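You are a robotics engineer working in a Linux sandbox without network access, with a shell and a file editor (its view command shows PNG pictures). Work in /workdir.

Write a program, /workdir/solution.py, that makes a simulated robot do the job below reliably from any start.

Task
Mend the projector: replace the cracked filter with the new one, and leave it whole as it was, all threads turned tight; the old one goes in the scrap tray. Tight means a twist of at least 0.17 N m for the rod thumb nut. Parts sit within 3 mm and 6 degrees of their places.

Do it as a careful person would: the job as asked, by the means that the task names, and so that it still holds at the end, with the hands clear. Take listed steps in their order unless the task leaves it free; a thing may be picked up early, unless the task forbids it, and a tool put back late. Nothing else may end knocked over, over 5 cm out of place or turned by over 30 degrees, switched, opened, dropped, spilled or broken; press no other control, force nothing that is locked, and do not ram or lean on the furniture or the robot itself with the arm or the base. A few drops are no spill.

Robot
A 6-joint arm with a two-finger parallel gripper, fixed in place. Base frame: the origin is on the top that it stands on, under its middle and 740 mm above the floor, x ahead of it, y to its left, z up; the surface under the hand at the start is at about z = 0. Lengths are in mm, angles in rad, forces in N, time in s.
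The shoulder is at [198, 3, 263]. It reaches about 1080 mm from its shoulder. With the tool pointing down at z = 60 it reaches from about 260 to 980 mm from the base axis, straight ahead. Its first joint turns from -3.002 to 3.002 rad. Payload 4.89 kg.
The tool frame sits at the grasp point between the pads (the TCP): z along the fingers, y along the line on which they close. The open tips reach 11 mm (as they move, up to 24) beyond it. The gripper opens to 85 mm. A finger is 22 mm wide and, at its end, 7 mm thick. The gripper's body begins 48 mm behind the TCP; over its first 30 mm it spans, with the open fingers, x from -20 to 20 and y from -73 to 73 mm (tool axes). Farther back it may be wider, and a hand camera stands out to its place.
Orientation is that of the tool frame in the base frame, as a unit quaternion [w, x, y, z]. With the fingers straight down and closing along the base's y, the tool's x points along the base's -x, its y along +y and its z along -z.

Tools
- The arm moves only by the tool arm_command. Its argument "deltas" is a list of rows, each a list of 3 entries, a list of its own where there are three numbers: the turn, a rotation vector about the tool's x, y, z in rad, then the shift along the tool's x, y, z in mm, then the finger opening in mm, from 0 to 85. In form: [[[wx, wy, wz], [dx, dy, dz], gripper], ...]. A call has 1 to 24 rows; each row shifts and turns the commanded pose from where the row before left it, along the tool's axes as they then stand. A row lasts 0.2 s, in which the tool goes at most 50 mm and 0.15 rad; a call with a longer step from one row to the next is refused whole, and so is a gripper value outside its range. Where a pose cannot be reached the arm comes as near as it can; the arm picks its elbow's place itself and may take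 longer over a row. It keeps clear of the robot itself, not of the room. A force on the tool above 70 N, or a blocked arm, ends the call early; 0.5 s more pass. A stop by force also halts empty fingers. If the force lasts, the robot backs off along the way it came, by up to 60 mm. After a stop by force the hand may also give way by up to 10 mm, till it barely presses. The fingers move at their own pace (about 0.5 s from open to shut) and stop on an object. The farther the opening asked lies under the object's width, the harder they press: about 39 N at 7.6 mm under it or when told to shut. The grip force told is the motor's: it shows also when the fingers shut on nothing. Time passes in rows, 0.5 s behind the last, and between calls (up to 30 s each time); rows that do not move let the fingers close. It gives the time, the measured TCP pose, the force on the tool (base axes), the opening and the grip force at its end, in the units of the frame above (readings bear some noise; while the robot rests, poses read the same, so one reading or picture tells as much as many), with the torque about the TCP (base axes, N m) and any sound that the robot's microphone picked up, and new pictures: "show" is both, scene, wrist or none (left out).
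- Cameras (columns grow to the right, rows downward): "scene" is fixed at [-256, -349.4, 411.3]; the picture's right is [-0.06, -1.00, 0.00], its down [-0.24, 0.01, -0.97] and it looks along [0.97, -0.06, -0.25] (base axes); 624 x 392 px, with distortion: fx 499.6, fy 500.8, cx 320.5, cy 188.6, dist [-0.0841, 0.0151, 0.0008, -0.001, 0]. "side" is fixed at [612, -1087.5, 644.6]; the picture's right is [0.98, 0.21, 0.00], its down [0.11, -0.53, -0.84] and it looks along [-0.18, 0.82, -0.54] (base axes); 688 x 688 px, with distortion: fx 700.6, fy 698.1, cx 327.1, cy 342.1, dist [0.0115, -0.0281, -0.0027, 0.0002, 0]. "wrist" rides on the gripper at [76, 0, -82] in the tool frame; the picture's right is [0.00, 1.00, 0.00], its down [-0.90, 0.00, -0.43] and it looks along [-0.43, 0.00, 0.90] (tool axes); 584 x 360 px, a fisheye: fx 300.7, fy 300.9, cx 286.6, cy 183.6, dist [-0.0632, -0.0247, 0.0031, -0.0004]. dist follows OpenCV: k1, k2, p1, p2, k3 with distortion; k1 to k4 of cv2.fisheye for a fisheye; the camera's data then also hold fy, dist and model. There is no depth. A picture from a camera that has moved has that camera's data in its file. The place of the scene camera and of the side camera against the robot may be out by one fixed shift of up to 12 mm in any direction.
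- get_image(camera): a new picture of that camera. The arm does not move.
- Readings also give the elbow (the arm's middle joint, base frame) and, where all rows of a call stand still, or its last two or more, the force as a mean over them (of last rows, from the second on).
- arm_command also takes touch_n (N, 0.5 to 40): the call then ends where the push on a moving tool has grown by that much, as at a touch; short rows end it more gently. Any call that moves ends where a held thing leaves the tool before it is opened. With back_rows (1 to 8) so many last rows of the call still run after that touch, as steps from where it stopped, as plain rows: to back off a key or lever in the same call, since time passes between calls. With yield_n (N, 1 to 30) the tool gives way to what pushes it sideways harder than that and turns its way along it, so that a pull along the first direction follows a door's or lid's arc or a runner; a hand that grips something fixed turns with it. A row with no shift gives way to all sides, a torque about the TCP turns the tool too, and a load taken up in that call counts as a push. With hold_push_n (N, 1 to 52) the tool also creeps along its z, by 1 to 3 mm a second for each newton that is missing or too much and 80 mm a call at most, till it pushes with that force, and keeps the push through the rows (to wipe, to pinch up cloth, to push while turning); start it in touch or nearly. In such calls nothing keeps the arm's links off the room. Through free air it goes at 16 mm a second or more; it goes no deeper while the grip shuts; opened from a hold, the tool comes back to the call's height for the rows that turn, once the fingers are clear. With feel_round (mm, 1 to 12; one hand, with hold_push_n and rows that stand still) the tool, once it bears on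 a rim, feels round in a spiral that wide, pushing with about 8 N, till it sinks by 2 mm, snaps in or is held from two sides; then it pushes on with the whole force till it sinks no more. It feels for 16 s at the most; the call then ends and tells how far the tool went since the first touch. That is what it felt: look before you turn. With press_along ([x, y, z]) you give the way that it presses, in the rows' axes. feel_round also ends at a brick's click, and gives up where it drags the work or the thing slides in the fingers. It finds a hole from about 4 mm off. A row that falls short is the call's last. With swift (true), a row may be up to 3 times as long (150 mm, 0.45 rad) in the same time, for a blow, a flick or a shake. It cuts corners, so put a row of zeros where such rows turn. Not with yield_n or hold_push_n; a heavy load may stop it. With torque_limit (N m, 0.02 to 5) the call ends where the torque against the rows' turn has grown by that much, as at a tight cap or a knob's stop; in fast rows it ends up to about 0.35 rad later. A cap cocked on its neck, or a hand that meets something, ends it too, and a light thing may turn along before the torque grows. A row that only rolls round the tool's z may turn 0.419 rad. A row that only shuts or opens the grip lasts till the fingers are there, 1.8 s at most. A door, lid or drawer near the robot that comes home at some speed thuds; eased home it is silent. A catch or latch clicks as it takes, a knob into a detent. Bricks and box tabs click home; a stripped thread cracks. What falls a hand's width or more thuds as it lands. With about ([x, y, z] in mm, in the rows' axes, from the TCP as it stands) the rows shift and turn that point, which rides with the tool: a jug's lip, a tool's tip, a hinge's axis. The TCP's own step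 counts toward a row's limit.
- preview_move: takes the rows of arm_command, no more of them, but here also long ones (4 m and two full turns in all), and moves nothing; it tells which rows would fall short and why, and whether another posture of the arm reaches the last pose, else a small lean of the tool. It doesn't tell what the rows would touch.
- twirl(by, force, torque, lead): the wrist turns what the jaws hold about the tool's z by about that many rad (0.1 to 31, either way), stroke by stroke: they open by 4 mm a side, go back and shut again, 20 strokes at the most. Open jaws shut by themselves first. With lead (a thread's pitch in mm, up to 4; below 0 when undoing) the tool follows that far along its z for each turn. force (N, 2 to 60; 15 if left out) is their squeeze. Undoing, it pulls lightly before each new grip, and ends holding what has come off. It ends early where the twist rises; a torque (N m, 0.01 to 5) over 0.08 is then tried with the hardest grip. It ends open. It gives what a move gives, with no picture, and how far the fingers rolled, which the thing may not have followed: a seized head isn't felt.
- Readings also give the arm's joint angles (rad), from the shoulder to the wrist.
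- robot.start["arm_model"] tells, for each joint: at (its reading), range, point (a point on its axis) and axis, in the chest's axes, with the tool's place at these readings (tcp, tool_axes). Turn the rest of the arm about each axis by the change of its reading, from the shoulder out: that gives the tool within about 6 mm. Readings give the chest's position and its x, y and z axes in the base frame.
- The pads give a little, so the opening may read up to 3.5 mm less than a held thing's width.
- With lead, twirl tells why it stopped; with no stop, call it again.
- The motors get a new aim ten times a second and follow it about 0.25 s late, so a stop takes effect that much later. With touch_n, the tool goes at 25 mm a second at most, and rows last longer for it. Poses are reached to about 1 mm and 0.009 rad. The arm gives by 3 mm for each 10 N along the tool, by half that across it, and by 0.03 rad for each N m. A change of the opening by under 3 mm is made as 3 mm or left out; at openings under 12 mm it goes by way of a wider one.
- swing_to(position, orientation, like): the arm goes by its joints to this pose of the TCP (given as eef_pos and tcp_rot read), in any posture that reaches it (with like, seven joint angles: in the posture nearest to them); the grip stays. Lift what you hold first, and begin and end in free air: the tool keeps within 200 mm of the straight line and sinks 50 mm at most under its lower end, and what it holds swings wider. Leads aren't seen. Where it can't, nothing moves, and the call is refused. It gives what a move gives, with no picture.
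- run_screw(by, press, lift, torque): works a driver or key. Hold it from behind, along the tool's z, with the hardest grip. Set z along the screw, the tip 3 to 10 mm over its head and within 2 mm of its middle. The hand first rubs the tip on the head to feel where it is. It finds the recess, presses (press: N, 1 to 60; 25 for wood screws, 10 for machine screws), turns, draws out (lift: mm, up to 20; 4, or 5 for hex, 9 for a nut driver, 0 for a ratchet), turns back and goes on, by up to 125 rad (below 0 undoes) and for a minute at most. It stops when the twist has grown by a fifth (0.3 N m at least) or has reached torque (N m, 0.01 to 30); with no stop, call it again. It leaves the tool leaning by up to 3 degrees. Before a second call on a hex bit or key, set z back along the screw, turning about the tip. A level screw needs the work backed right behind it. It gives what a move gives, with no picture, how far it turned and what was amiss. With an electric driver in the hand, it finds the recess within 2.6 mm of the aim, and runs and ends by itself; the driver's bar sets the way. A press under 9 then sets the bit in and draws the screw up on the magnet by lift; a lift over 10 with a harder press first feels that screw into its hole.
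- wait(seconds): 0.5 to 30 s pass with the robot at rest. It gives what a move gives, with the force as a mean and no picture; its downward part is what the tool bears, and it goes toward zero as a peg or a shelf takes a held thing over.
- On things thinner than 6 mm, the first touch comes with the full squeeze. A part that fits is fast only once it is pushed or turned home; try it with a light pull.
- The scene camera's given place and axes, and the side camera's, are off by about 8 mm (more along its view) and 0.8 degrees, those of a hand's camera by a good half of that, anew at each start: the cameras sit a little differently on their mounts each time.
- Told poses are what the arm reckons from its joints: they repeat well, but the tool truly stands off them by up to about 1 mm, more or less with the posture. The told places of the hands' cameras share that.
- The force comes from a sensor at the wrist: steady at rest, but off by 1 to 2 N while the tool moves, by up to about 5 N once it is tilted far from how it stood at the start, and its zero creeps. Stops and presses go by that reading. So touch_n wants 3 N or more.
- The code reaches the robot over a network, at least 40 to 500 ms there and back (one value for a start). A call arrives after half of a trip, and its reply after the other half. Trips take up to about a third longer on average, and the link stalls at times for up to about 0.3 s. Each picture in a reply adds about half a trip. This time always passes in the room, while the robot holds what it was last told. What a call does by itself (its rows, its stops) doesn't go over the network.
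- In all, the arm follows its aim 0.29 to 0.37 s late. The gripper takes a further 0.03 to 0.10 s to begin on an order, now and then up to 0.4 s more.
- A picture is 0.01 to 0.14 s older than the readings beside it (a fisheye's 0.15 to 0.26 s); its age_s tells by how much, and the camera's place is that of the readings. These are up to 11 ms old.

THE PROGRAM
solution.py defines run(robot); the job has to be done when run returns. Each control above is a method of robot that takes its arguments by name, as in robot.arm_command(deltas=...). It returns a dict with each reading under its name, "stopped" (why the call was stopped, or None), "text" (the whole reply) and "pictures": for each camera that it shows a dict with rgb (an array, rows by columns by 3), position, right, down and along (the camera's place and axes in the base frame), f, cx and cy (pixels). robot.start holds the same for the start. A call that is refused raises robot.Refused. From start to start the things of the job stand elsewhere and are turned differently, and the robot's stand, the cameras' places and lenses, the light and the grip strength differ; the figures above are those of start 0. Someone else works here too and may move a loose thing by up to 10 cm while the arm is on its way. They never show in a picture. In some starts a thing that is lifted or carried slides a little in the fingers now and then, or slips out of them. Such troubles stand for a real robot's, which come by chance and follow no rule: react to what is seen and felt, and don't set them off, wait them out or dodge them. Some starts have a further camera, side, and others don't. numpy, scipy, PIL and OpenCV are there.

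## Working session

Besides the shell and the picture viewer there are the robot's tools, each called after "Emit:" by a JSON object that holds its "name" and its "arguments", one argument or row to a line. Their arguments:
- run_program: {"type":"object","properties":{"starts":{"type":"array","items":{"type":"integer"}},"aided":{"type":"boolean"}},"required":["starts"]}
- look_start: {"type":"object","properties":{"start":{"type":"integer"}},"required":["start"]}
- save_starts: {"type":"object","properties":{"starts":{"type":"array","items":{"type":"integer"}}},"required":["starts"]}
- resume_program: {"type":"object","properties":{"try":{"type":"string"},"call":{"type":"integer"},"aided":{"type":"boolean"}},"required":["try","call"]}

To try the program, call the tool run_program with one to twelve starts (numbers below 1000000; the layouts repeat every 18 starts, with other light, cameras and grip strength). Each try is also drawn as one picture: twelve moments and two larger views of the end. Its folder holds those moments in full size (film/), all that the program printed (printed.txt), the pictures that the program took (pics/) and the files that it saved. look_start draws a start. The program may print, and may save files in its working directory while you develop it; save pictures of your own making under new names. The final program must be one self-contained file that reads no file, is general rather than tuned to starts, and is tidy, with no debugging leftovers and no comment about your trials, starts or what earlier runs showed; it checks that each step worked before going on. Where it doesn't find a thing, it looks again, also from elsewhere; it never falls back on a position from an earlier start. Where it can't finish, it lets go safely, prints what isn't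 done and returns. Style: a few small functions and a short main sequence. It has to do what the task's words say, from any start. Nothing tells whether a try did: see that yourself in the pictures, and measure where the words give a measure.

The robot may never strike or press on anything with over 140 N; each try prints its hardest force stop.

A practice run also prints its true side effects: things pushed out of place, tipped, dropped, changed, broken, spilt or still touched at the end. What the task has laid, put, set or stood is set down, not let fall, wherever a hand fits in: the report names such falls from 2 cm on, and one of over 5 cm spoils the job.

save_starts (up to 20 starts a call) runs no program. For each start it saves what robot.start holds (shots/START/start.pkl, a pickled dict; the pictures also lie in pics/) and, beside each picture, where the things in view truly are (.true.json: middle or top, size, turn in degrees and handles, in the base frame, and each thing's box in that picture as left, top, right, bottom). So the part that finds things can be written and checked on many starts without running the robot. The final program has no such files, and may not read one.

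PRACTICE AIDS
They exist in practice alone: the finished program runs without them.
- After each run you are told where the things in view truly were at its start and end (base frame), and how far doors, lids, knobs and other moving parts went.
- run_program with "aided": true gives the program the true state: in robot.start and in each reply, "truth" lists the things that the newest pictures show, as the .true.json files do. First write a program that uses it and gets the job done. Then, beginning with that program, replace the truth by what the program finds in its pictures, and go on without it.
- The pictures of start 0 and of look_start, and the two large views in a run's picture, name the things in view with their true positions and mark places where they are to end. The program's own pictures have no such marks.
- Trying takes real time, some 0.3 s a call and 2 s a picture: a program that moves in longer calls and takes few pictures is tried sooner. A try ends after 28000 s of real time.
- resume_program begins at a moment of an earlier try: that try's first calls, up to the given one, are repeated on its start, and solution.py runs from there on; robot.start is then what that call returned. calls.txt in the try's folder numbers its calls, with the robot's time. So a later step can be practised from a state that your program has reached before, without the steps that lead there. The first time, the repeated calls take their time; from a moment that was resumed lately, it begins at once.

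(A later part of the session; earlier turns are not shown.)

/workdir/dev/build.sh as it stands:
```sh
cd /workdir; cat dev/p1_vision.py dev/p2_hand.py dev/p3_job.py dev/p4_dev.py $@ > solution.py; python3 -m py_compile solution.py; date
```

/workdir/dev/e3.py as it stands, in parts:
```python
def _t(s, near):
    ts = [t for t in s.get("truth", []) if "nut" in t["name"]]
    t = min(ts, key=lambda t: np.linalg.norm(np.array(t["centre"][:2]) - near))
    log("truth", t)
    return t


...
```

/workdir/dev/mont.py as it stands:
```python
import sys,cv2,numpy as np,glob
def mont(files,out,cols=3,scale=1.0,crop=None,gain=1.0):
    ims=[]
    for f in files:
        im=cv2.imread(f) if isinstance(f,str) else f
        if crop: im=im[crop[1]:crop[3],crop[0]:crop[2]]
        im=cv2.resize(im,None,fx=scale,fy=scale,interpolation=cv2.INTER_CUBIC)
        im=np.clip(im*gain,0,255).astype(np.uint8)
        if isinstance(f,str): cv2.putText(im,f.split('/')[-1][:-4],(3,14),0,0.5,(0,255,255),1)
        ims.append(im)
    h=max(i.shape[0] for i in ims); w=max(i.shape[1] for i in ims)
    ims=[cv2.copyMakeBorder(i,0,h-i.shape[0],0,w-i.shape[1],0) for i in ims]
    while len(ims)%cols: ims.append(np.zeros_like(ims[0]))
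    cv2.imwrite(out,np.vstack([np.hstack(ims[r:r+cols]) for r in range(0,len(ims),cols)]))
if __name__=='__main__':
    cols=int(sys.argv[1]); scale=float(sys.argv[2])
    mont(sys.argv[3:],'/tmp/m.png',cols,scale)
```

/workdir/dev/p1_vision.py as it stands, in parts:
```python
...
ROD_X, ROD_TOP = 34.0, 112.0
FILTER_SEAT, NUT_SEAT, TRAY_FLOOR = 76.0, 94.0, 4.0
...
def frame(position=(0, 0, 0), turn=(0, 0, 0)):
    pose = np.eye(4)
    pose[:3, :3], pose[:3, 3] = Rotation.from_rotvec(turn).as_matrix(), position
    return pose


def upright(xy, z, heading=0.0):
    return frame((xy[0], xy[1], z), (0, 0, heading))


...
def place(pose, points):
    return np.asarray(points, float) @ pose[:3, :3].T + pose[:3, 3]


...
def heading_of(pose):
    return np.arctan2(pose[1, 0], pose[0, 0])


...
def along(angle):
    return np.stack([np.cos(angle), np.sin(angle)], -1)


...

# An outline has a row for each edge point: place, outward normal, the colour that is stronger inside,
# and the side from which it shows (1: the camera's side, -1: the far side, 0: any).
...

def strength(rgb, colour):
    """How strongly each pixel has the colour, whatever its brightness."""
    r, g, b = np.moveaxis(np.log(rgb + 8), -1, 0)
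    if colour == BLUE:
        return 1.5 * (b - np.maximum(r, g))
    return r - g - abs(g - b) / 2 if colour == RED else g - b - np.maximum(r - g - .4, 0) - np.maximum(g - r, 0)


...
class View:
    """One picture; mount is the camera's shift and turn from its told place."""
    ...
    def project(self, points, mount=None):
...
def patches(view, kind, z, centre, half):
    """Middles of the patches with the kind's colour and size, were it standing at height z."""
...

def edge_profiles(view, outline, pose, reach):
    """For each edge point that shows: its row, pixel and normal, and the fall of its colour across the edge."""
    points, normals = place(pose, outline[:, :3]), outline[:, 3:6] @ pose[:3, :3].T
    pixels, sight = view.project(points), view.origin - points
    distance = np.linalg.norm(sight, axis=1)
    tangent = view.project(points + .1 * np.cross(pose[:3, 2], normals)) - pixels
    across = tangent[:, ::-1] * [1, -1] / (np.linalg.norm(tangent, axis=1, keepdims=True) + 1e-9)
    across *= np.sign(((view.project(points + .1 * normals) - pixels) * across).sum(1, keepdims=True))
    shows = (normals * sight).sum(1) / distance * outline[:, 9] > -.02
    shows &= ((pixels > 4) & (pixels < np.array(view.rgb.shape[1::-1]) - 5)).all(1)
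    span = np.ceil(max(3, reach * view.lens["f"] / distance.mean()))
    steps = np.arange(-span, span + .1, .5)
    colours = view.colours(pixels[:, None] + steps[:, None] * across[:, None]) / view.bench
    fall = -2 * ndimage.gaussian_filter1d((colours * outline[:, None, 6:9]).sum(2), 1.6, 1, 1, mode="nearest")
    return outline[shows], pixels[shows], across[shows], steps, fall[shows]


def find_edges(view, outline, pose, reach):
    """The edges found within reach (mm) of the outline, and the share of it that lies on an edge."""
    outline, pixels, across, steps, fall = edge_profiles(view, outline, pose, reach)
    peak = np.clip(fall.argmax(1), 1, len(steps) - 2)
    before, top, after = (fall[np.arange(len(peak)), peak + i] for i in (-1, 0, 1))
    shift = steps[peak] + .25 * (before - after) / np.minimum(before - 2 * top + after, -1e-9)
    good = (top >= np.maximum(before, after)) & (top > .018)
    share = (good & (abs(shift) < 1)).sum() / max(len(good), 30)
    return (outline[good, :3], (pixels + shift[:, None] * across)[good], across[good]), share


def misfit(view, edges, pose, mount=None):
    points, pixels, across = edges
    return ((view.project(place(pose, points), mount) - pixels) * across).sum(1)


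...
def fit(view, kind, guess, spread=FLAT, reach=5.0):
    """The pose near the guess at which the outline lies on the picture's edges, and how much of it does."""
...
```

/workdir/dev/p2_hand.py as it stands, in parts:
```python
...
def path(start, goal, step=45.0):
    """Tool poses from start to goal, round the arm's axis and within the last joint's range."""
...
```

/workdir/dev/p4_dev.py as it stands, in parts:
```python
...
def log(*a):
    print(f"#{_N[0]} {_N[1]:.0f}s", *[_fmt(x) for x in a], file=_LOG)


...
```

View /tmp/m.png

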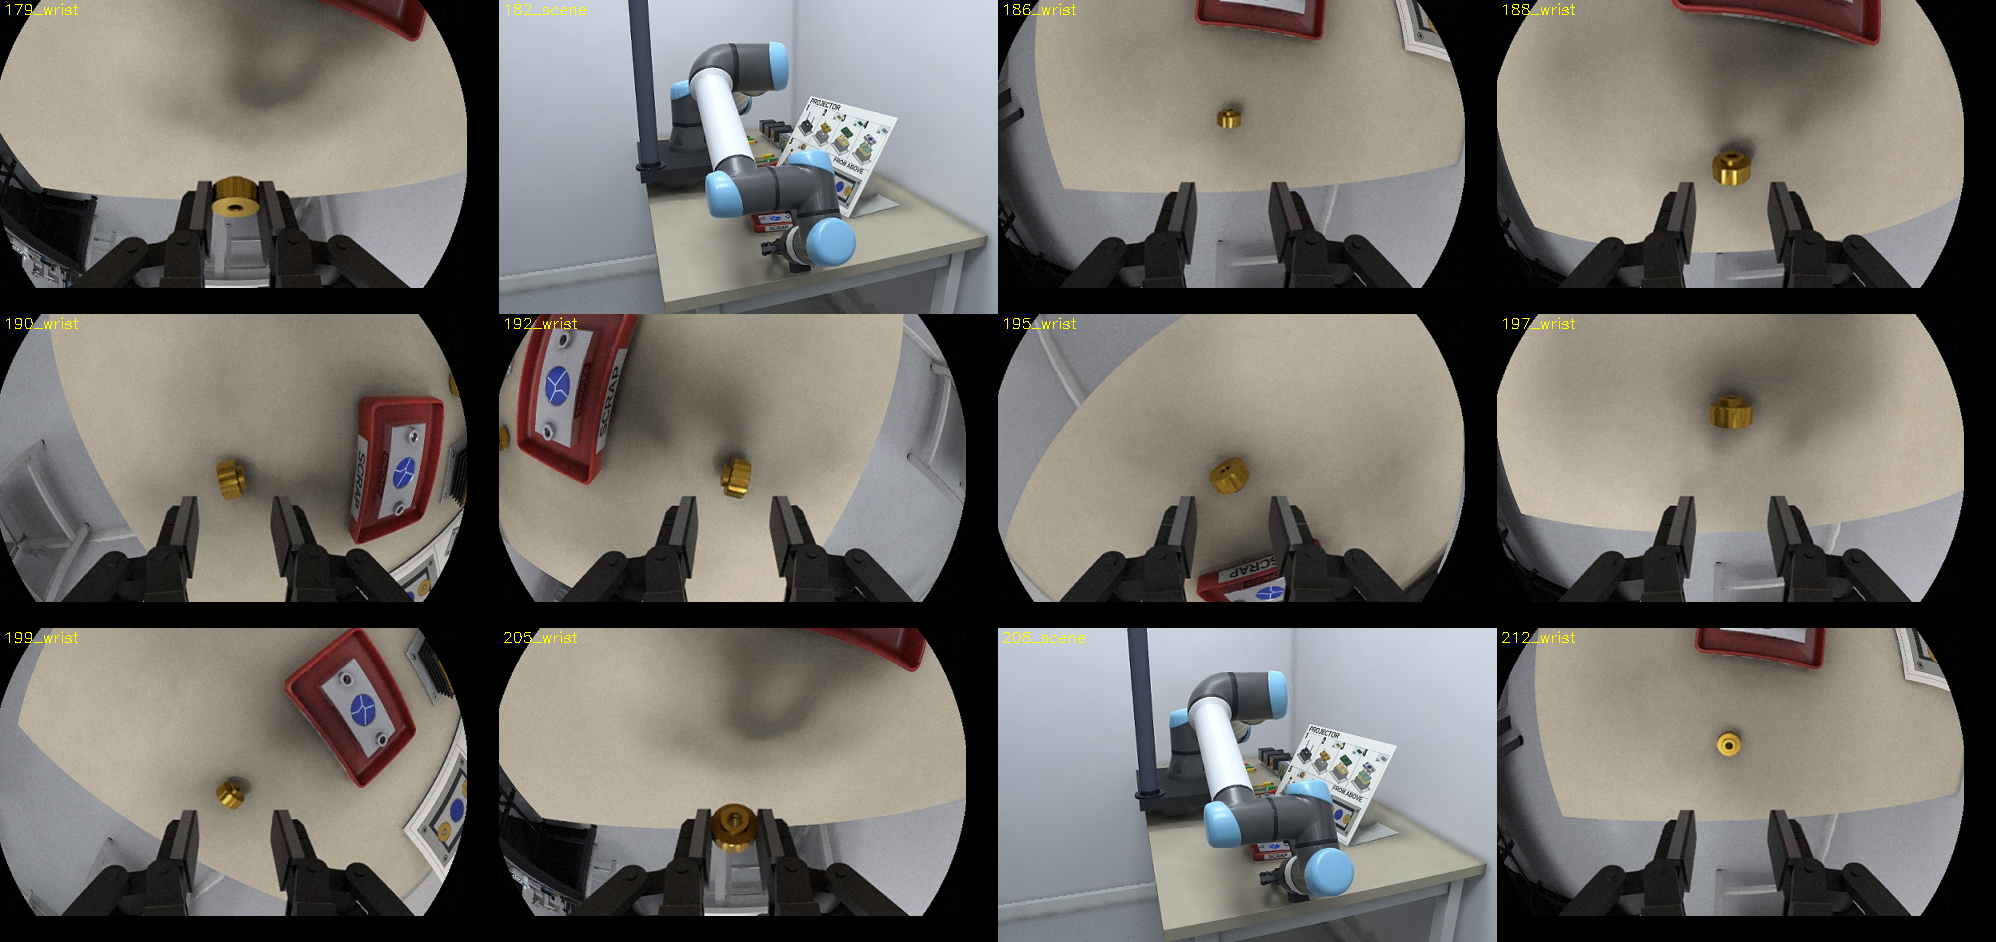

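```bash
cd /workdir; python3 - <<'EOF'
s=open('dev/e3.py').read()
s=s.replace('''    t = min(ts, key=lambda t: np.linalg.norm(np.array(t["centre"][:2]) - near))
''','''    t = min(ts, key=lambda t: np.linalg.norm(np.array(t["centre"][:2]) - near), default={"centre": [*near, 0]})
''')
open('dev/e3.py','w').write(s)
EOF
sh dev/build.sh dev/e3.py
```

```text
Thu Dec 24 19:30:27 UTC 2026
```

Emit:
{"name": "resume_program", "arguments": {
  "try": "005_start5",
  "call": 130,
  "aided": true
}}

```text
start 5: the program ran to its end; ended at 830 s after 134 calls; force stops 0; side effects: none; picture: runs/010_start5/film.png
truly, at the start (base frame, mm): grating plate middle [258.0, -285.0, 49.0], turned -90.0 degrees; lens plate middle [258.0, -285.0, 67.0], turned -90.0 degrees; new filter middle [80.0, -404.0, 9.0], turned -179.0 degrees; rod thumb nut middle [258.0, -251.0, 101.0], turned -90.0 degrees; rod thumb nut middle [258.0, -319.0, 101.0], turned -90.0 degrees; cracked filter middle [258.0, -285.0, 85.0], turned -90.0 degrees; scrap tray top [209.0, -445.0, 4.0], turned -8.0 degrees; projector leaflet middle [467.0, -266.0, 133.0], turned -81.0 degrees; red plug middle [378.0, 0.0, 8.0], turned -90.0 degrees; green plug middle [379.0, 47.0, 8.0], turned -90.0 degrees
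truly, at the end (base frame, mm): grating plate middle [258.0, -285.0, 49.0], turned -90.0 degrees; lens plate middle [258.0, -285.0, 67.0], turned -90.0 degrees; new filter middle [258.0, -285.0, 85.0], turned -90.0 degrees; rod thumb nut middle [148.0, -333.0, 8.0], turned -110.0 degrees; rod thumb nut middle [123.0, -508.0, 12.0], turned -92.0 degrees; cracked filter middle [210.0, -446.0, 13.0], turned -8.0 degrees; scrap tray top [209.0, -445.0, 4.0], turned -8.0 degrees; scrap tray middle [209.0, -445.0, 11.0], turned -8.0 degrees; projector leaflet middle [467.0, -266.0, 133.0], turned -81.0 degrees
```

```bash
cd /workdir; cut -c1-220 runs/010_start5/log.txt; ls runs/010_start5/pics/*wrist.png | wc -l; python3 - <<'EOF'
import sys,glob; sys.path.insert(0,'dev')
from mont import mont
fs=sorted(glob.glob('runs/010_start5/pics/*wrist.png'))[1:]
mont(fs,'/tmp/m.png',8,1.7,crop=(220,110,360,270),gain=1.2)
EOF
```

```text
#9 589s truth {'name': 'rod thumb nut', 'centre': [171.0, -581.0, 8.0], 'size': [25.0, 25.0, 15.0], 'yaw': -106.0, 'tilt': 0, 'foot_top_z': [0.0, 15.0]}
#24 622s up take 0.17 [-1.61, 0.71, 0.0, 2.18, 3.33, 1.57, 0.0]
#25 623s 24.8
#29 631s put 4.29 [-1.61, 1.24, 0.0, 0.79, 0.98, 1.57, 0.0] [50.9, -401.0, 403.1]
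#34 637s truth {'name': 'rod thumb nut', 'centre': [170.0, -579.0, 12.0], 'size': [25.0, 25.0, 15.0], 'yaw': 178.0, 'tilt': 90, 'foot_top_z': [-2.0, 27.0]}
#49 670s side take -0.16 [-1.61, 0.7, 0.0, 2.19, 3.33, 1.57, 0.0]
#50 671s 24.4
#54 679s put 2.2 [-1.61, 1.24, 0.0, 0.79, 0.98, 1.57, -0.0] [50.0, -400.8, 402.8]
#59 685s truth {'name': 'rod thumb nut', 'centre': [171.0, -580.0, 8.0], 'size': [25.0, 25.0, 15.0], 'yaw': 96.0, 'tilt': 180, 'foot_top_z': [0.0, 15.0]}
#74 718s down take -0.73 [-1.61, 0.71, 0.0, 2.19, 3.34, 1.57, 0.0]
#75 719s 24.8
#79 727s put 3.67 [-1.61, 1.24, 0.0, 0.77, 0.96, 1.57, 0.01] [50.0, -401.8, 401.1]
#84 733s truth {'name': 'rod thumb nut', 'centre': [172.0, -583.0, 13.0], 'size': [25.0, 25.0, 15.0], 'yaw': -3.0, 'tilt': 90, 'foot_top_z': [0.0, 25.0]}
#99 766s side take -0.26 [-1.61, 0.71, 0.0, 2.18, 3.32, 1.57, 0.0]
#100 768s 15.5
#104 776s put 2.4 [-1.61, 1.24, 0.0, 0.79, 0.98, 1.57, -0.0] [49.9, -402.0, 401.9]
#109 781s truth {'name': 'rod thumb nut', 'centre': [123.0, -506.0, 13.0], 'size': [25.0, 25.0, 15.0], 'yaw': -84.0, 'tilt': 90, 'foot_top_z': [-5.0, 30.0]}
#124 814s up take -0.13 [-1.74, 0.67, 0.0, 2.42, 3.52, 1.51, -0.12]
#125 816s 15.5
#129 824s put 2.19 [-1.61, 1.24, 0.0, 0.79, 0.98, 1.57, 0.0] [50.1, -402.0, 401.9]
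#134 830s truth {'name': 'rod thumb nut', 'centre': [123.0, -508.0, 12.0], 'size': [25.0, 25.0, 15.0], 'yaw': -92.0, 'tilt': 90, 'foot_top_z': [-5.0, 30.0]}
42
```

View /tmp/m.png

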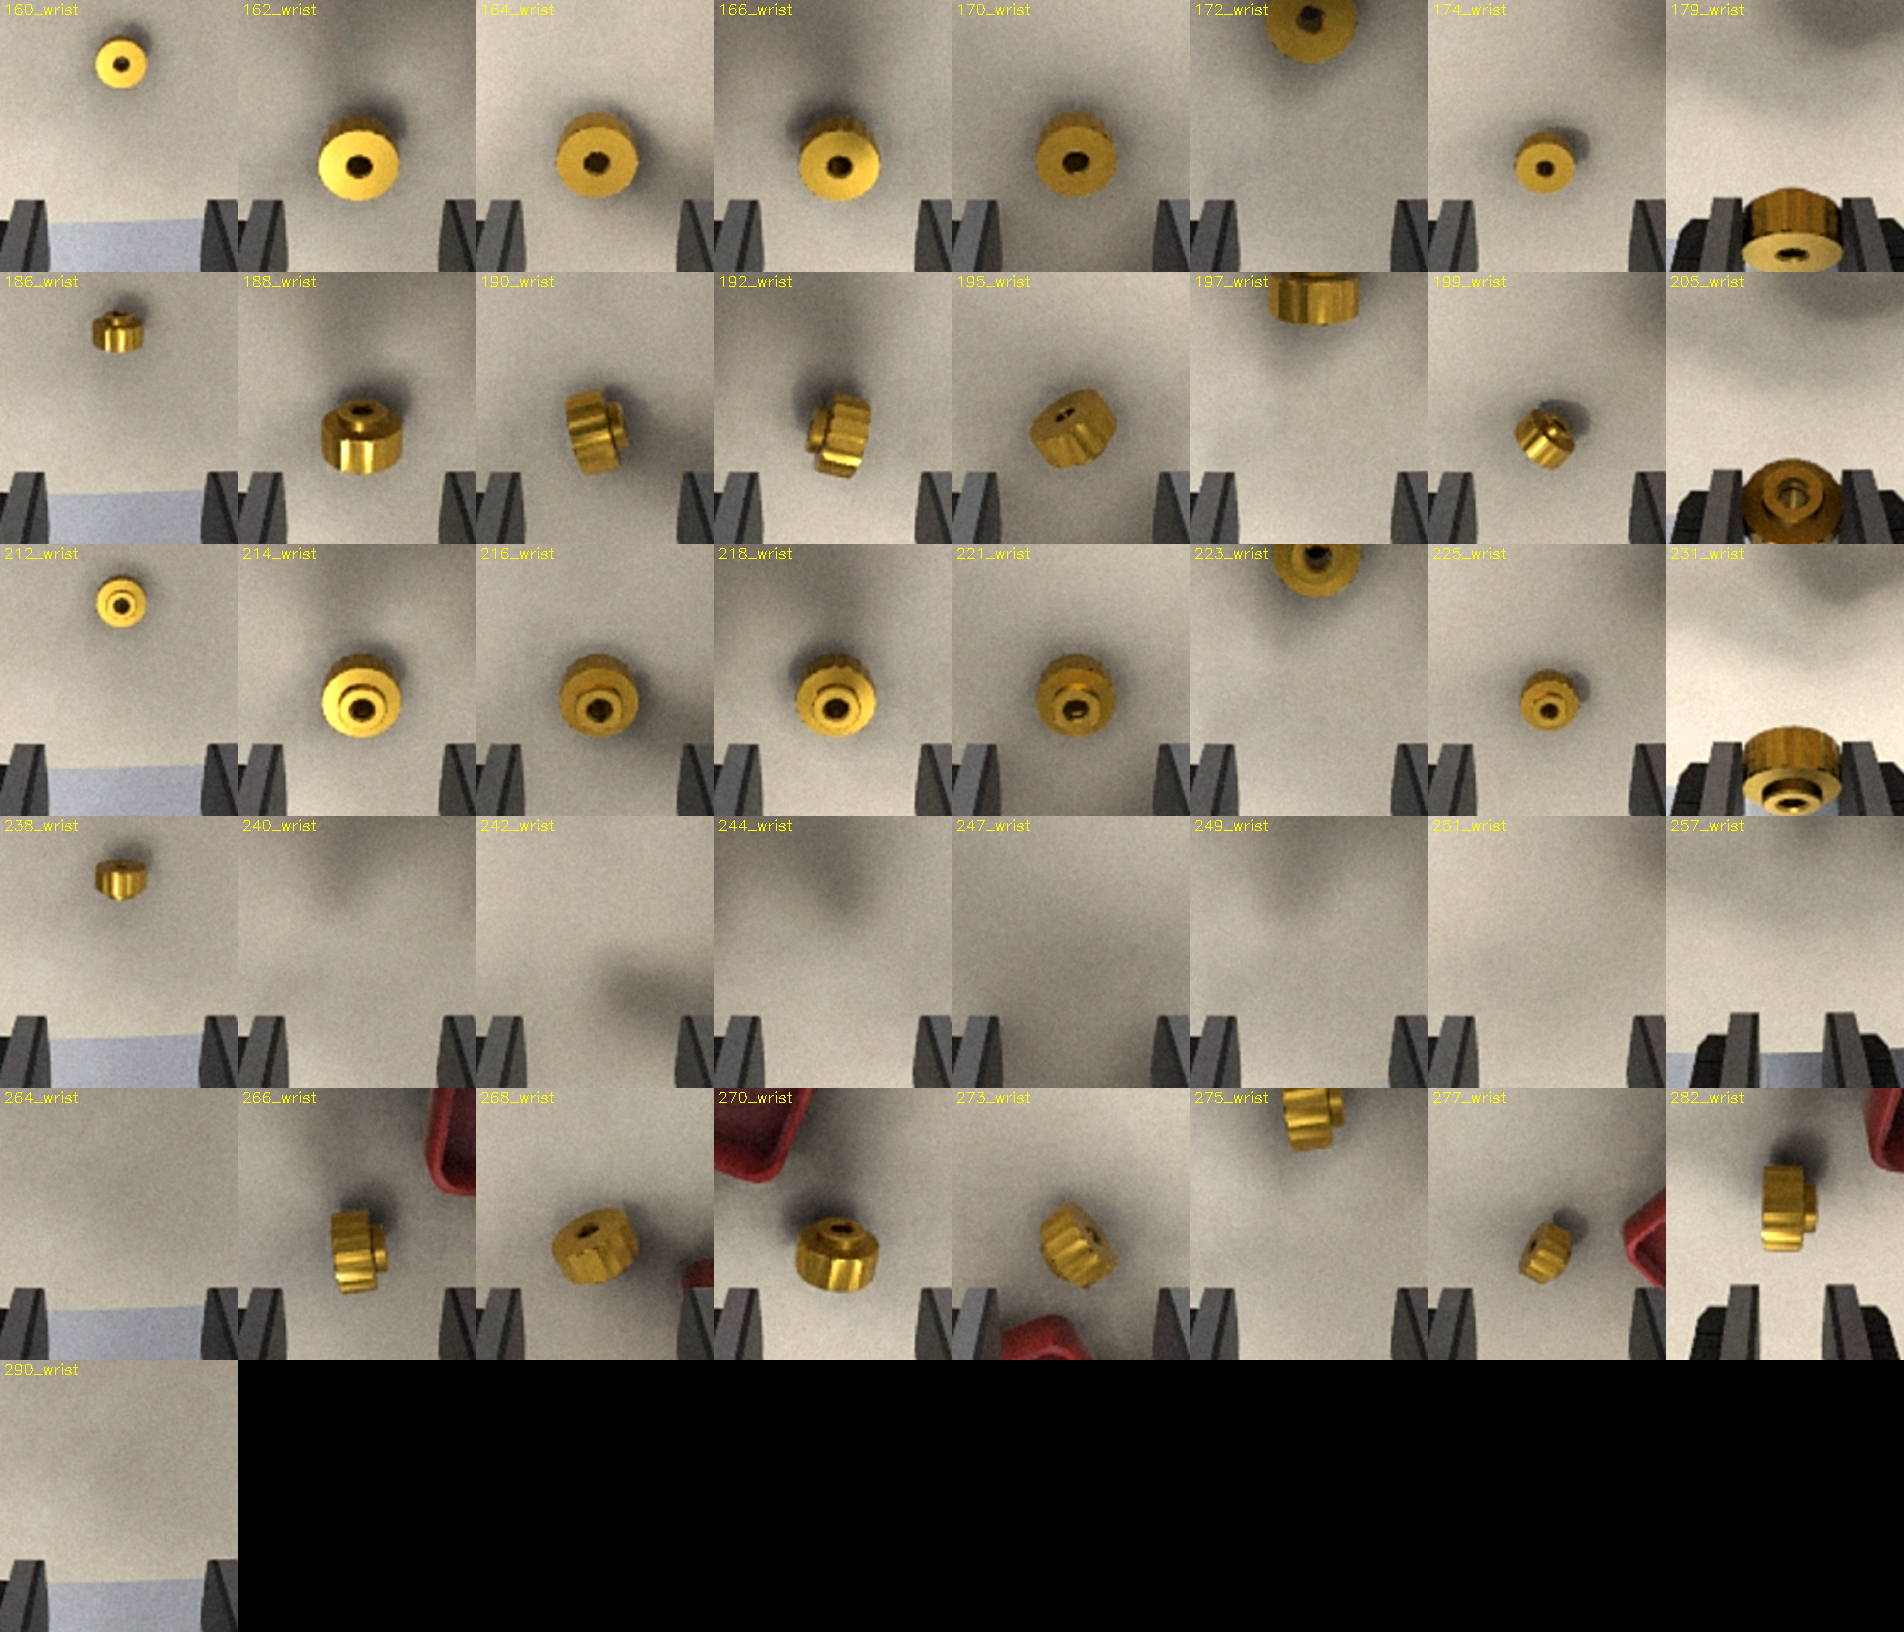

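```bash
cd /workdir; for a in "5 37 39" "10 37 39" "10 84 86" "1 41 43" "0 37 39"; do set -- $a; echo "=== $1"; awk -v a=$2 -v b=$3 '$1>=a && $1<=b' runs/005_start$1/trace.txt | sed -e 's/the force on the tool changed by as much as was asked; the commanded pose now lies on the row.s line, as far along as the tool got/TOUCH/g' | cut -c1-420; done
```

```text
=== 5
37 arm_command {'deltas': (1, 15.5)} {'stopped': None, 'clock': 244.4, 'eef_pos': [337.7, -557.8, 36.5], 'tcp_rot': [0.0, 0.614, 0.789, -0.001], 'wrist_force': [0.7, 0.1, 0.2], 'moment': [-0.01, 0.08, 0.02], 'grip_width': 24.8, 'finger_force': 42.8}
38 arm_command {'deltas': (4, 15.5), 'touch_n': 5.0} {'stopped': "stopped in row 3: TOUCH", 'clock': 245.6, 'eef_pos': [338.0, -558.2, 32.1], 'tcp_rot': [-0.001, 0.614, 0.789, -0.001], 'wrist_force': [0.8, -0.1, 0.3], 'moment': [-0.03, 0.1, 0.02], 'grip_width': 24.8, 'finger_force': 43.1, 'stopped in row 3': "TOUCH"}
39 arm_command {'deltas': (1, 32.5)} {'stopped': None, 'clock': 246.7, 'eef_pos': [337.9, -558.1, 32.1], 'tcp_rot': [-0.001, 0.614, 0.789, -0.001], 'wrist_force': [0.9, 0.3, -0.1], 'mean force': [0.81, 0.25, 0.07], 'moment': [-0.04, 0.11, 0.02], 'grip_width': 32.3, 'finger_force': 0.1}
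=== 10
37 arm_command {'deltas': (1, 15.5)} {'stopped': None, 'clock': 278.7, 'eef_pos': [148.5, -568.3, 36.5], 'tcp_rot': [-0.004, 0.733, 0.68, 0.0], 'wrist_force': [-0.3, 0.2, -0.3], 'moment': [-0.05, -0.05, 0.01], 'grip_width': 24.9, 'finger_force': 34.5}
38 arm_command {'deltas': (4, 15.5), 'touch_n': 5.0} {'stopped': "stopped in row 4: TOUCH", 'clock': 280.1, 'eef_pos': [148.3, -568.9, 30.4], 'tcp_rot': [-0.003, 0.734, 0.679, 0.001], 'wrist_force': [-0.8, 0.2, 1.0], 'moment': [0.0, -0.12, 0.02], 'grip_width': 24.9, 'finger_force': 34.6, 'stopped in row 4': "TOUCH"}
39 arm_command {'deltas': (1, 32.5)} {'stopped': None, 'clock': 281.2, 'eef_pos': [148.3, -568.9, 30.3], 'tcp_rot': [-0.003, 0.734, 0.679, 0.001], 'wrist_force': [-0.6, 0.1, 0.2], 'mean force': [-0.7, 0.16, 0.3], 'moment': [-0.01, -0.08, 0.02], 'grip_width': 32.4, 'finger_force': 0.0}
=== 10
84 arm_command {'deltas': (1, 35.0)} {'stopped': None, 'clock': 529.2, 'eef_pos': [56.8, -493.3, 38.3], 'tcp_rot': [-0.001, 0.932, 0.362, 0.0], 'wrist_force': [-0.4, -0.2, -0.7], 'moment': [0.04, -0.05, 0.03], 'grip_width': 44.1, 'finger_force': 28.0}
85 arm_command {'deltas': (4, 35.0), 'touch_n': 5.0} {'stopped': "stopped in row 3: TOUCH", 'clock': 530.4, 'eef_pos': [55.9, -493.4, 34.6], 'tcp_rot': [0.0, 0.932, 0.362, -0.001], 'wrist_force': [-0.6, -0.2, 0.3], 'moment': [-0.09, -0.02, 0.01], 'grip_width': 44.1, 'finger_force': 28.7, 'stopped in row 3': "TOUCH"}
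86 arm_command {'deltas': (1, 52.0)} {'stopped': None, 'clock': 531.5, 'eef_pos': [56.0, -493.3, 34.5], 'tcp_rot': [0.0, 0.932, 0.362, -0.001], 'wrist_force': [-0.5, 0.1, 0.0], 'mean force': [-0.43, 0.08, 0.16], 'moment': [-0.03, -0.05, 0.02], 'grip_width': 51.6, 'finger_force': 0.0}
=== 1
41 arm_command {'deltas': (1, 15.5)} {'stopped': None, 'clock': 275.2, 'eef_pos': [492.5, -238.2, 36.4], 'tcp_rot': [0.0, 0.38, 0.925, 0.0], 'wrist_force': [-0.3, -0.3, -0.2], 'moment': [0.03, -0.06, 0.01], 'grip_width': 24.4, 'finger_force': 45.1}
42 arm_command {'deltas': (4, 15.5), 'touch_n': 5.0} {'stopped': "stopped in row 4: TOUCH", 'clock': 276.6, 'eef_pos': [492.8, -238.9, 29.2], 'tcp_rot': [0.0, 0.376, 0.927, 0.0], 'wrist_force': [0.0, 0.1, 0.7], 'moment': [-0.03, -0.1, 0.01], 'grip_width': 24.4, 'finger_force': 44.7, 'stopped in row 4': "TOUCH"}
43 arm_command {'deltas': (1, 32.5)} {'stopped': None, 'clock': 277.7, 'eef_pos': [492.8, -238.9, 29.1], 'tcp_rot': [0.0, 0.376, 0.927, 0.0], 'wrist_force': [-0.2, 0.2, 0.5], 'mean force': [-0.29, -0.03, 0.36], 'moment': [-0.04, -0.04, 0.02], 'grip_width': 32.4, 'finger_force': 0.1}
=== 0
37 arm_command {'deltas': (1, 15.5)} {'stopped': None, 'clock': 271.7, 'eef_pos': [447.8, -403.9, 36.3], 'tcp_rot': [0.0, 0.5, 0.866, -0.001], 'wrist_force': [-0.4, 0.1, -0.1], 'moment': [-0.03, -0.04, 0.0], 'grip_width': 24.5, 'finger_force': 39.0}
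38 arm_command {'deltas': (4, 15.5), 'touch_n': 5.0} {'stopped': "stopped in row 4: TOUCH", 'clock': 273.3, 'eef_pos': [448.7, -404.9, 25.9], 'tcp_rot': [0.0, 0.5, 0.866, -0.001], 'wrist_force': [0.2, 0.0, 0.7], 'moment': [0.01, 0.01, 0.01], 'grip_width': 24.5, 'finger_force': 38.7, 'stopped in row 4': "TOUCH"}
39 arm_command {'deltas': (1, 32.5)} {'stopped': None, 'clock': 274.5, 'eef_pos': [448.7, -404.9, 25.8], 'tcp_rot': [0.0, 0.5, 0.866, -0.001], 'wrist_force': [-0.4, -0.4, 0.1], 'mean force': [-0.03, 0.0, 0.32], 'moment': [0.05, -0.04, 0.01], 'grip_width': 32.4, 'finger_force': 0.1}
```

```bash
cd /workdir; cp dev/p1_vision.py dev/old_p1.py; cp dev/p2_hand.py dev/old_p2.py; cp dev/p3_job.py dev/old_p3.py; cat runs/010_start5/pics/162_wrist.json; echo; python3 - <<'EOF'
s=open('dev/p1_vision.py').read()
a=s.index("# An outline has a row")
b=s.index("def strength(")
s=s[:a]+'''# An outline has a row for each edge point: its place, its outward normal, the normal of the face that it
# bounds, the colour that is stronger inside, and whether it shows only against the background.
BRASS, BLUE, RED, DARK = (.5, .5, -1), (-.5, -.5, 1), (1, -.5, -.5), (-.2, -.2, -.2)


def circle(radius, z, colour, face=1, rim=False, count=48):
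    normals = along(np.arange(count) * 2 * np.pi / count)
    return np.array([[radius * u, radius * v, z, u, v, 0, 0, 0, face, *colour, rim] for u, v in normals])


def rectangle(half_x, half_y, z, colour, face=1, rim=False):
    rows = [[s * half_x, t * half_y, z, s, 0] for s in (-1, 1) for t in np.linspace(-.8, .8, 9)]
    rows += [[t * half_x, s * half_y, z, 0, s] for s in (-1, 1) for t in np.linspace(-.85, .85, 15)]
    return np.array([[*row, 0, 0, 0, face, *colour, rim] for row in rows])


def moved(outline, pose):
    normals = outline[:, 3:9].reshape(-1, 3) @ pose[:3, :3].T
    return np.c_[place(pose, outline[:, :3]), normals.reshape(-1, 6), outline[:, 9:]]


def at_rods(outline, z=0.0):
    return np.vstack([moved(outline, frame((x, 0, z))) for x in (-ROD_X, ROD_X)])


KNURL = np.vstack([circle(12.0, 15, BRASS, 1, True), circle(12.0, 4, BRASS, -1, True),
                   circle(3.65, 15, BLUE, 1, count=24), circle(3.65, 0, BLUE, -1, count=24)])
COLLAR, GLASS = circle(6.5, 0, BRASS, -1, True, 24), circle(13.6, 11, BLUE)

# A kind of thing as it lies: its outline, and the colour, height and diameter of the patch that it is noticed by.
Kind = namedtuple("Kind", "outline colour height diameter")
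NUT = Kind(KNURL, BRASS, 9, 27)
NUT_UPSIDE_DOWN = Kind(moved(KNURL, frame((0, 0, 15), (np.pi, 0, 0))), BRASS, 6, 27)
NUT_ON_SIDE = Kind(moved(np.vstack([KNURL, COLLAR]), frame((-9.5, 0, 12.2), (0, np.pi / 2, 0))), BRASS, 12, 23)
FILTER = Kind(np.vstack([GLASS, rectangle(42, 22, 11.5, BLUE), at_rods(circle(3.6, 18, DARK, count=24))]), BLUE, 11, 27)
TRAY = Kind(np.vstack([rectangle(62.5, 47.5, 22, RED, 1, True), rectangle(62.5, 47.5, 0, RED, -1, True)]), RED, 12, 128)
PROJECTOR = Kind(np.vstack([moved(GLASS, frame((0, 0, FILTER_SEAT))), at_rods(KNURL, NUT_SEAT)]),
                 BLUE, FILTER_SEAT + 11, 27)


'''+s[b:]
a=s.index("def edge_profiles(")
b=s.index("def find_edges(")
s=s[:a]+'''def edge_profiles(view, outline, pose, reach):
    """For each edge point that shows: its row, pixel and normal, and the fall of its colour across the edge."""
    points, normals, faces, colours, rims = np.split(moved(outline, pose), [3, 6, 9, 12], axis=1)
    pixels, sight = view.project(points), view.origin - points
    distance = np.linalg.norm(sight, axis=1)
    tangent = view.project(points + .1 * np.cross(faces, normals)) - pixels
    across = tangent[:, ::-1] * [1, -1] / (np.linalg.norm(tangent, axis=1, keepdims=True) + 1e-9)
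    outward = view.project(points + .1 * (normals + rims * faces)) - pixels
    across *= np.sign((outward * across).sum(1, keepdims=True))
    side, face = ((vectors * sight).sum(1) / distance for vectors in (normals, faces))
    shows = np.where(rims[:, 0], side * np.sign(face) < .02, face > .25)
    shows &= ((pixels > 4) & (pixels < np.array(view.rgb.shape[1::-1]) - 5)).all(1)
    span = np.ceil(max(3, reach * view.lens["f"] / distance.mean()))
    steps = np.arange(-span, span + .1, .5)
    levels = (view.colours(pixels[:, None] + steps[:, None] * across[:, None]) / view.bench * colours[:, None]).sum(2)
    fall = -2 * ndimage.gaussian_filter1d(levels, 1.6, 1, 1, mode="nearest")
    return outline[shows], pixels[shows], across[shows], steps, fall[shows]


'''+s[b:]
open('dev/p1_vision.py','w').write(s)
EOF
cat > dev/lib.py <<'EOF'
import json, glob, cv2, numpy as np
exec(open('/workdir/dev/p1_vision.py').read())
np.set_printoptions(suppress=True, linewidth=200, precision=2)
def load(f, mount=np.zeros(6)):
    d = json.load(open(f[:-4] + '.json')); d['rgb'] = cv2.imread(f)[..., ::-1].copy()
    return View(d, np.array(mount, float))
def mount_of(run):
    import re
    l = [l for l in open(run + '/log.txt') if ' cal ' in l][-1]
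    a = [np.array(x.replace(',', ' ').split(), float) for x in re.findall(r'\[(.*?)\]', l)]
    return np.r_[a[0], a[1] / 1e3], upright(a[2], 0, np.radians(float(l.split()[-2])))
def draw(view, kind, pose, half=45, k=4):
    o, px, ac, st, fall = edge_profiles(view, kind.outline, pose, 0)
    c = px.mean(0).astype(int); im = cv2.copyMakeBorder(view.lens['rgb'][..., ::-1], half, half, half, half, 0)
    im = cv2.resize(im[c[1]:c[1] + 2 * half, c[0]:c[0] + 2 * half], None, fx=k, fy=k, interpolation=cv2.INTER_CUBIC)
    for p in px: cv2.circle(im, tuple(((p - c + half + .5) * k).astype(int).tolist()), 1, (255, 0, 255), -1)
    return im
EOF
cat > dev/t5.py <<'EOF'
exec(open('/workdir/dev/lib.py').read())
m,_=mount_of('runs/005_start5')
sets={'up':([160,162,164,166,170,174],(171,-581),frame()),'down':([212,214,216,218,221,225],(171,-580),frame((0,0,15),(np.pi,0,0)))}
for name,(ids,xy,att) in sets.items():
    views=[load(f'runs/010_start5/pics/{i}_wrist.png',m) for i in ids]
    for label,ol in (('top rim',circle(12,15,BRASS,1,True)),('low rim',circle(12,4,BRASS,-1,True)),('hole',circle(3.65,15,BLUE,1) if name=='up' else circle(3.65,0,BLUE,-1))):
        ol=moved(ol,att); pose=upright(xy,0); k=1
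        for it in range(4):
            E=[find_edges(v,ol,pose,2/(it+1))[0] for v in views]
            def err(p):
                T=pose@frame(p[:3])@np.diag([1+p[3],1+p[3],1,1])
                return np.concatenate([misfit(v,e,T) for v,e in zip(views,E)])
            p=least_squares(err,np.zeros(4),loss='soft_l1',f_scale=.3).x
            pose=pose@frame(p[:3]); ol[:,:2]*=1+p[3]
        print(name,label,pose[:2,3],'z',round(pose[2,3]+ol[0,2],2),'r',round(np.hypot(*ol[0,:2]),2),'rms',err(p).std().round(2))
EOF
export OMP_NUM_THREADS=1; python3 dev/t5.py
```

```text
{"position": [174.3, -503.6, 152.9], "right": [0.9992, -0.0408, 0.0008], "down": [-0.0372, -0.9019, 0.4303], "along": [-0.0168, -0.4299, -0.9027], "f": 300.7, "cx": 286.6, "cy": 183.6, "fy": 300.9, "dist": [-0.0632, -0.0247, 0.0031, -0.0004], "model": "fisheye", "age_s": 0.223}
up top rim [ 170.59 -581.05] z 15.01 r 12.02 rms 0.18
up low rim [ 170.75 -581.28] z 1.29 r 10.7 rms 0.81
up hole [ 170.65 -581.1 ] z 14.78 r 3.63 rms 0.33
down top rim [ 171.31 -579.44] z -1.87 r 11.03 rms 0.71
down low rim [ 171.28 -579.23] z 10.8 r 12.06 rms 0.2
down hole [ 171.4  -579.26] z 14.68 r 3.61 rms 0.33
```

```bash
cd /workdir; python3 - <<'EOF'
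s=open('dev/p1_vision.py').read()
s=s.replace("shows = np.where(rims[:, 0], side * np.sign(face) < .02, face > .25)","shows = np.where(rims[:, 0], np.where(face > 0, side < .02, side > .25), face > .25)")
s=s.replace("circle(12.0, 4, BRASS, -1, True)","circle(12.0, 4.2, BRASS, -1, True)").replace("circle(3.65, 15, BLUE, 1, count=24), circle(3.65, 0, BLUE, -1, count=24)","circle(3.6, 14.8, BLUE, 1, count=24), circle(3.6, .3, BLUE, -1, count=24)")
open('dev/p1_vision.py','w').write(s)
EOF
export OMP_NUM_THREADS=1; python3 dev/t5.py; cat > dev/t6.py <<'EOF'
exec(open('/workdir/dev/lib.py').read())
import sys; sys.path.insert(0,'dev')
from mont import mont
m,_=mount_of('runs/005_start5')
kinds={'up':NUT,'down':NUT_UPSIDE_DOWN,'side':NUT_ON_SIDE}
sets=[('up',[160,162,164,166,170,172,174],(171,-581)),('down',[212,214,216,218,221,223,225],(171,-580)),('side',[186,188,190,192,195,197,199,238],(170,-580)),('side',[264,266,268,270,273,275,277,282,290],(123,-507))]
ims=[]
for name,ids,xy in sets:
    for i in ids:
        v=load(f'runs/010_start5/pics/{i}_wrist.png',m); out=[]
        for kn,k in kinds.items():
            best=(None,0)
            for mid in patches(v,k,0,np.array(xy,float),30):
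                for turn in (np.arange(0,6.28,.39) if k is NUT_ON_SIDE else [0]):
                    r=fit(v,k,upright(mid,0,turn))
                    if r[1]>best[1]: best=r
            out.append((kn,k,*best))
        print(name,i,[(kn,round(s,2)) for kn,k,p,s in out], [(p[:2,3],round(np.degrees(heading_of(p)))) for kn,k,p,s in out if kn==name and p is not None])
        kn,k,p,s=max(out,key=lambda o:o[3])
        if p is not None: ims.append(draw(v,k,p,40,3))
mont(ims,'/tmp/m.png',8)
EOF
python3 dev/t6.py
```

```text
up top rim [ 170.59 -581.05] z 15.01 r 12.02 rms 0.18
up low rim [ 170.71 -581.13] z 2.76 r 11.24 rms 0.5
up hole [ 170.65 -581.1 ] z 14.78 r 3.63 rms 0.33
down top rim [ 171.33 -579.3 ] z -0.5 r 11.57 rms 0.29
down low rim [ 171.28 -579.23] z 10.8 r 12.06 rms 0.2
down hole [ 171.4  -579.26] z 14.68 r 3.61 rms 0.33
up 160 [('up', np.float64(0.93)), ('down', np.float64(0.71)), ('side', np.float64(0.46))] [(array([ 170.56, -581.12]), -6)]
up 162 [('up', np.float64(1.0)), ('down', np.float64(0.37)), ('side', np.float64(0.37))] [(array([ 170.46, -581.07]), 3)]
up 164 [('up', np.float64(1.0)), ('down', np.float64(0.4)), ('side', np.float64(0.45))] [(array([ 170.71, -581.23]), 1)]
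up 166 [('up', np.float64(1.0)), ('down', np.float64(0.5)), ('side', np.float64(0.5))] [(array([ 170.6 , -580.96]), -1)]
up 170 [('up', np.float64(1.0)), ('down', np.float64(0.41)), ('side', np.float64(0.44))] [(array([ 170.77, -581.05]), -1)]
up 172 [('up', np.float64(0.98)), ('down', np.float64(0.45)), ('side', np.float64(0.43))] [(array([ 170.51, -580.82]), 0)]
up 174 [('up', np.float64(1.0)), ('down', np.float64(0.69)), ('side', np.float64(0.5))] [(array([ 170.76, -581.25]), 8)]
down 212 [('up', np.float64(0.71)), ('down', np.float64(1.0)), ('side', np.float64(0.43))] [(array([ 170.98, -579.31]), 4)]
down 214 [('up', np.float64(0.33)), ('down', np.float64(1.0)), ('side', np.float64(0.47))] [(array([ 171.32, -579.44]), -3)]
down 216 [('up', np.float64(0.48)), ('down', np.float64(0.98)), ('side', np.float64(0.44))] [(array([ 171.44, -579.21]), 0)]
down 218 [('up', np.float64(0.43)), ('down', np.float64(1.0)), ('side', np.float64(0.58))] [(array([ 171.31, -579.21]), 0)]
down 221 [('up', np.float64(0.41)), ('down', np.float64(1.0)), ('side', np.float64(0.4))] [(array([ 171.47, -579.2 ]), 4)]
down 223 [('up', np.float64(0.49)), ('down', np.float64(0.98)), ('side', np.float64(0.33))] [(array([ 171.34, -579.25]), 0)]
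down 225 [('up', np.float64(0.55)), ('down', np.float64(0.98)), ('side', np.float64(0.64))] [(array([ 171.41, -579.31]), -9)]
side 186 [('up', np.float64(0.48)), ('down', np.float64(0.43)), ('side', np.float64(0.68))] [(array([ 169.94, -580.62]), -91)]
side 188 [('up', np.float64(0.27)), ('down', np.float64(0.28)), ('side', np.float64(0.73))] [(array([ 169.71, -580.42]), -92)]
side 190 [('up', np.float64(0.3)), ('down', np.float64(0.27)), ('side', np.float64(0.61))] [(array([ 170.72, -580.92]), -95)]
side 192 [('up', np.float64(0.33)), ('down', np.float64(0.19)), ('side', np.float64(0.53))] [(array([ 168.95, -580.7 ]), -90)]
side 195 [('up', np.float64(0.24)), ('down', np.float64(0.46)), ('side', np.float64(0.81))] [(array([ 169.84, -579.99]), -93)]
side 197 [('up', np.float64(0.32)), ('down', np.float64(0.29)), ('side', np.float64(0.72))] [(array([ 169.51, -580.45]), -93)]
side 199 [('up', np.float64(0.19)), ('down', np.float64(0.12)), ('side', np.float64(0.61))] [(array([ 169.41, -580.28]), -93)]
side 238 [('up', np.float64(0.5)), ('down', np.float64(0.18)), ('side', np.float64(0.6))] [(array([ 171.93, -580.7 ]), 87)]
side 264 [('up', np.float64(0.26)), ('down', np.float64(0.31)), ('side', np.float64(0.51))] [(array([ 120.82, -505.76]), -178)]
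side 266 [('up', np.float64(0.24)), ('down', np.float64(0.2)), ('side', np.float64(0.86))] [(array([ 120.87, -506.41]), -175)]
side 268 [('up', np.float64(0.23)), ('down', np.float64(0.35)), ('side', np.float64(0.84))] [(array([ 121.4 , -505.78]), -175)]
side 270 [('up', np.float64(0.11)), ('down', np.float64(0.23)), ('side', np.float64(0.75))] [(array([ 120.81, -506.18]), -177)]
side 273 [('up', np.float64(0.3)), ('down', np.float64(0.52)), ('side', np.float64(0.6))] [(array([ 121.51, -505.82]), -172)]
side 275 [('up', np.float64(0.18)), ('down', np.float64(0.13)), ('side', np.float64(0.93))] [(array([ 121.31, -506.64]), -173)]
side 277 [('up', np.float64(0.28)), ('down', np.float64(0.27)), ('side', np.float64(0.85))] [(array([ 121.18, -506.01]), -175)]
side 282 [('up', np.float64(0.22)), ('down', np.float64(0.36)), ('side', np.float64(0.9))] [(array([ 120.45, -508.13]), 177)]
side 290 [('up', np.float64(0.34)), ('down', np.float64(0.4)), ('side', np.float64(0.47))] [(array([ 120.62, -507.04]), 176)]
```

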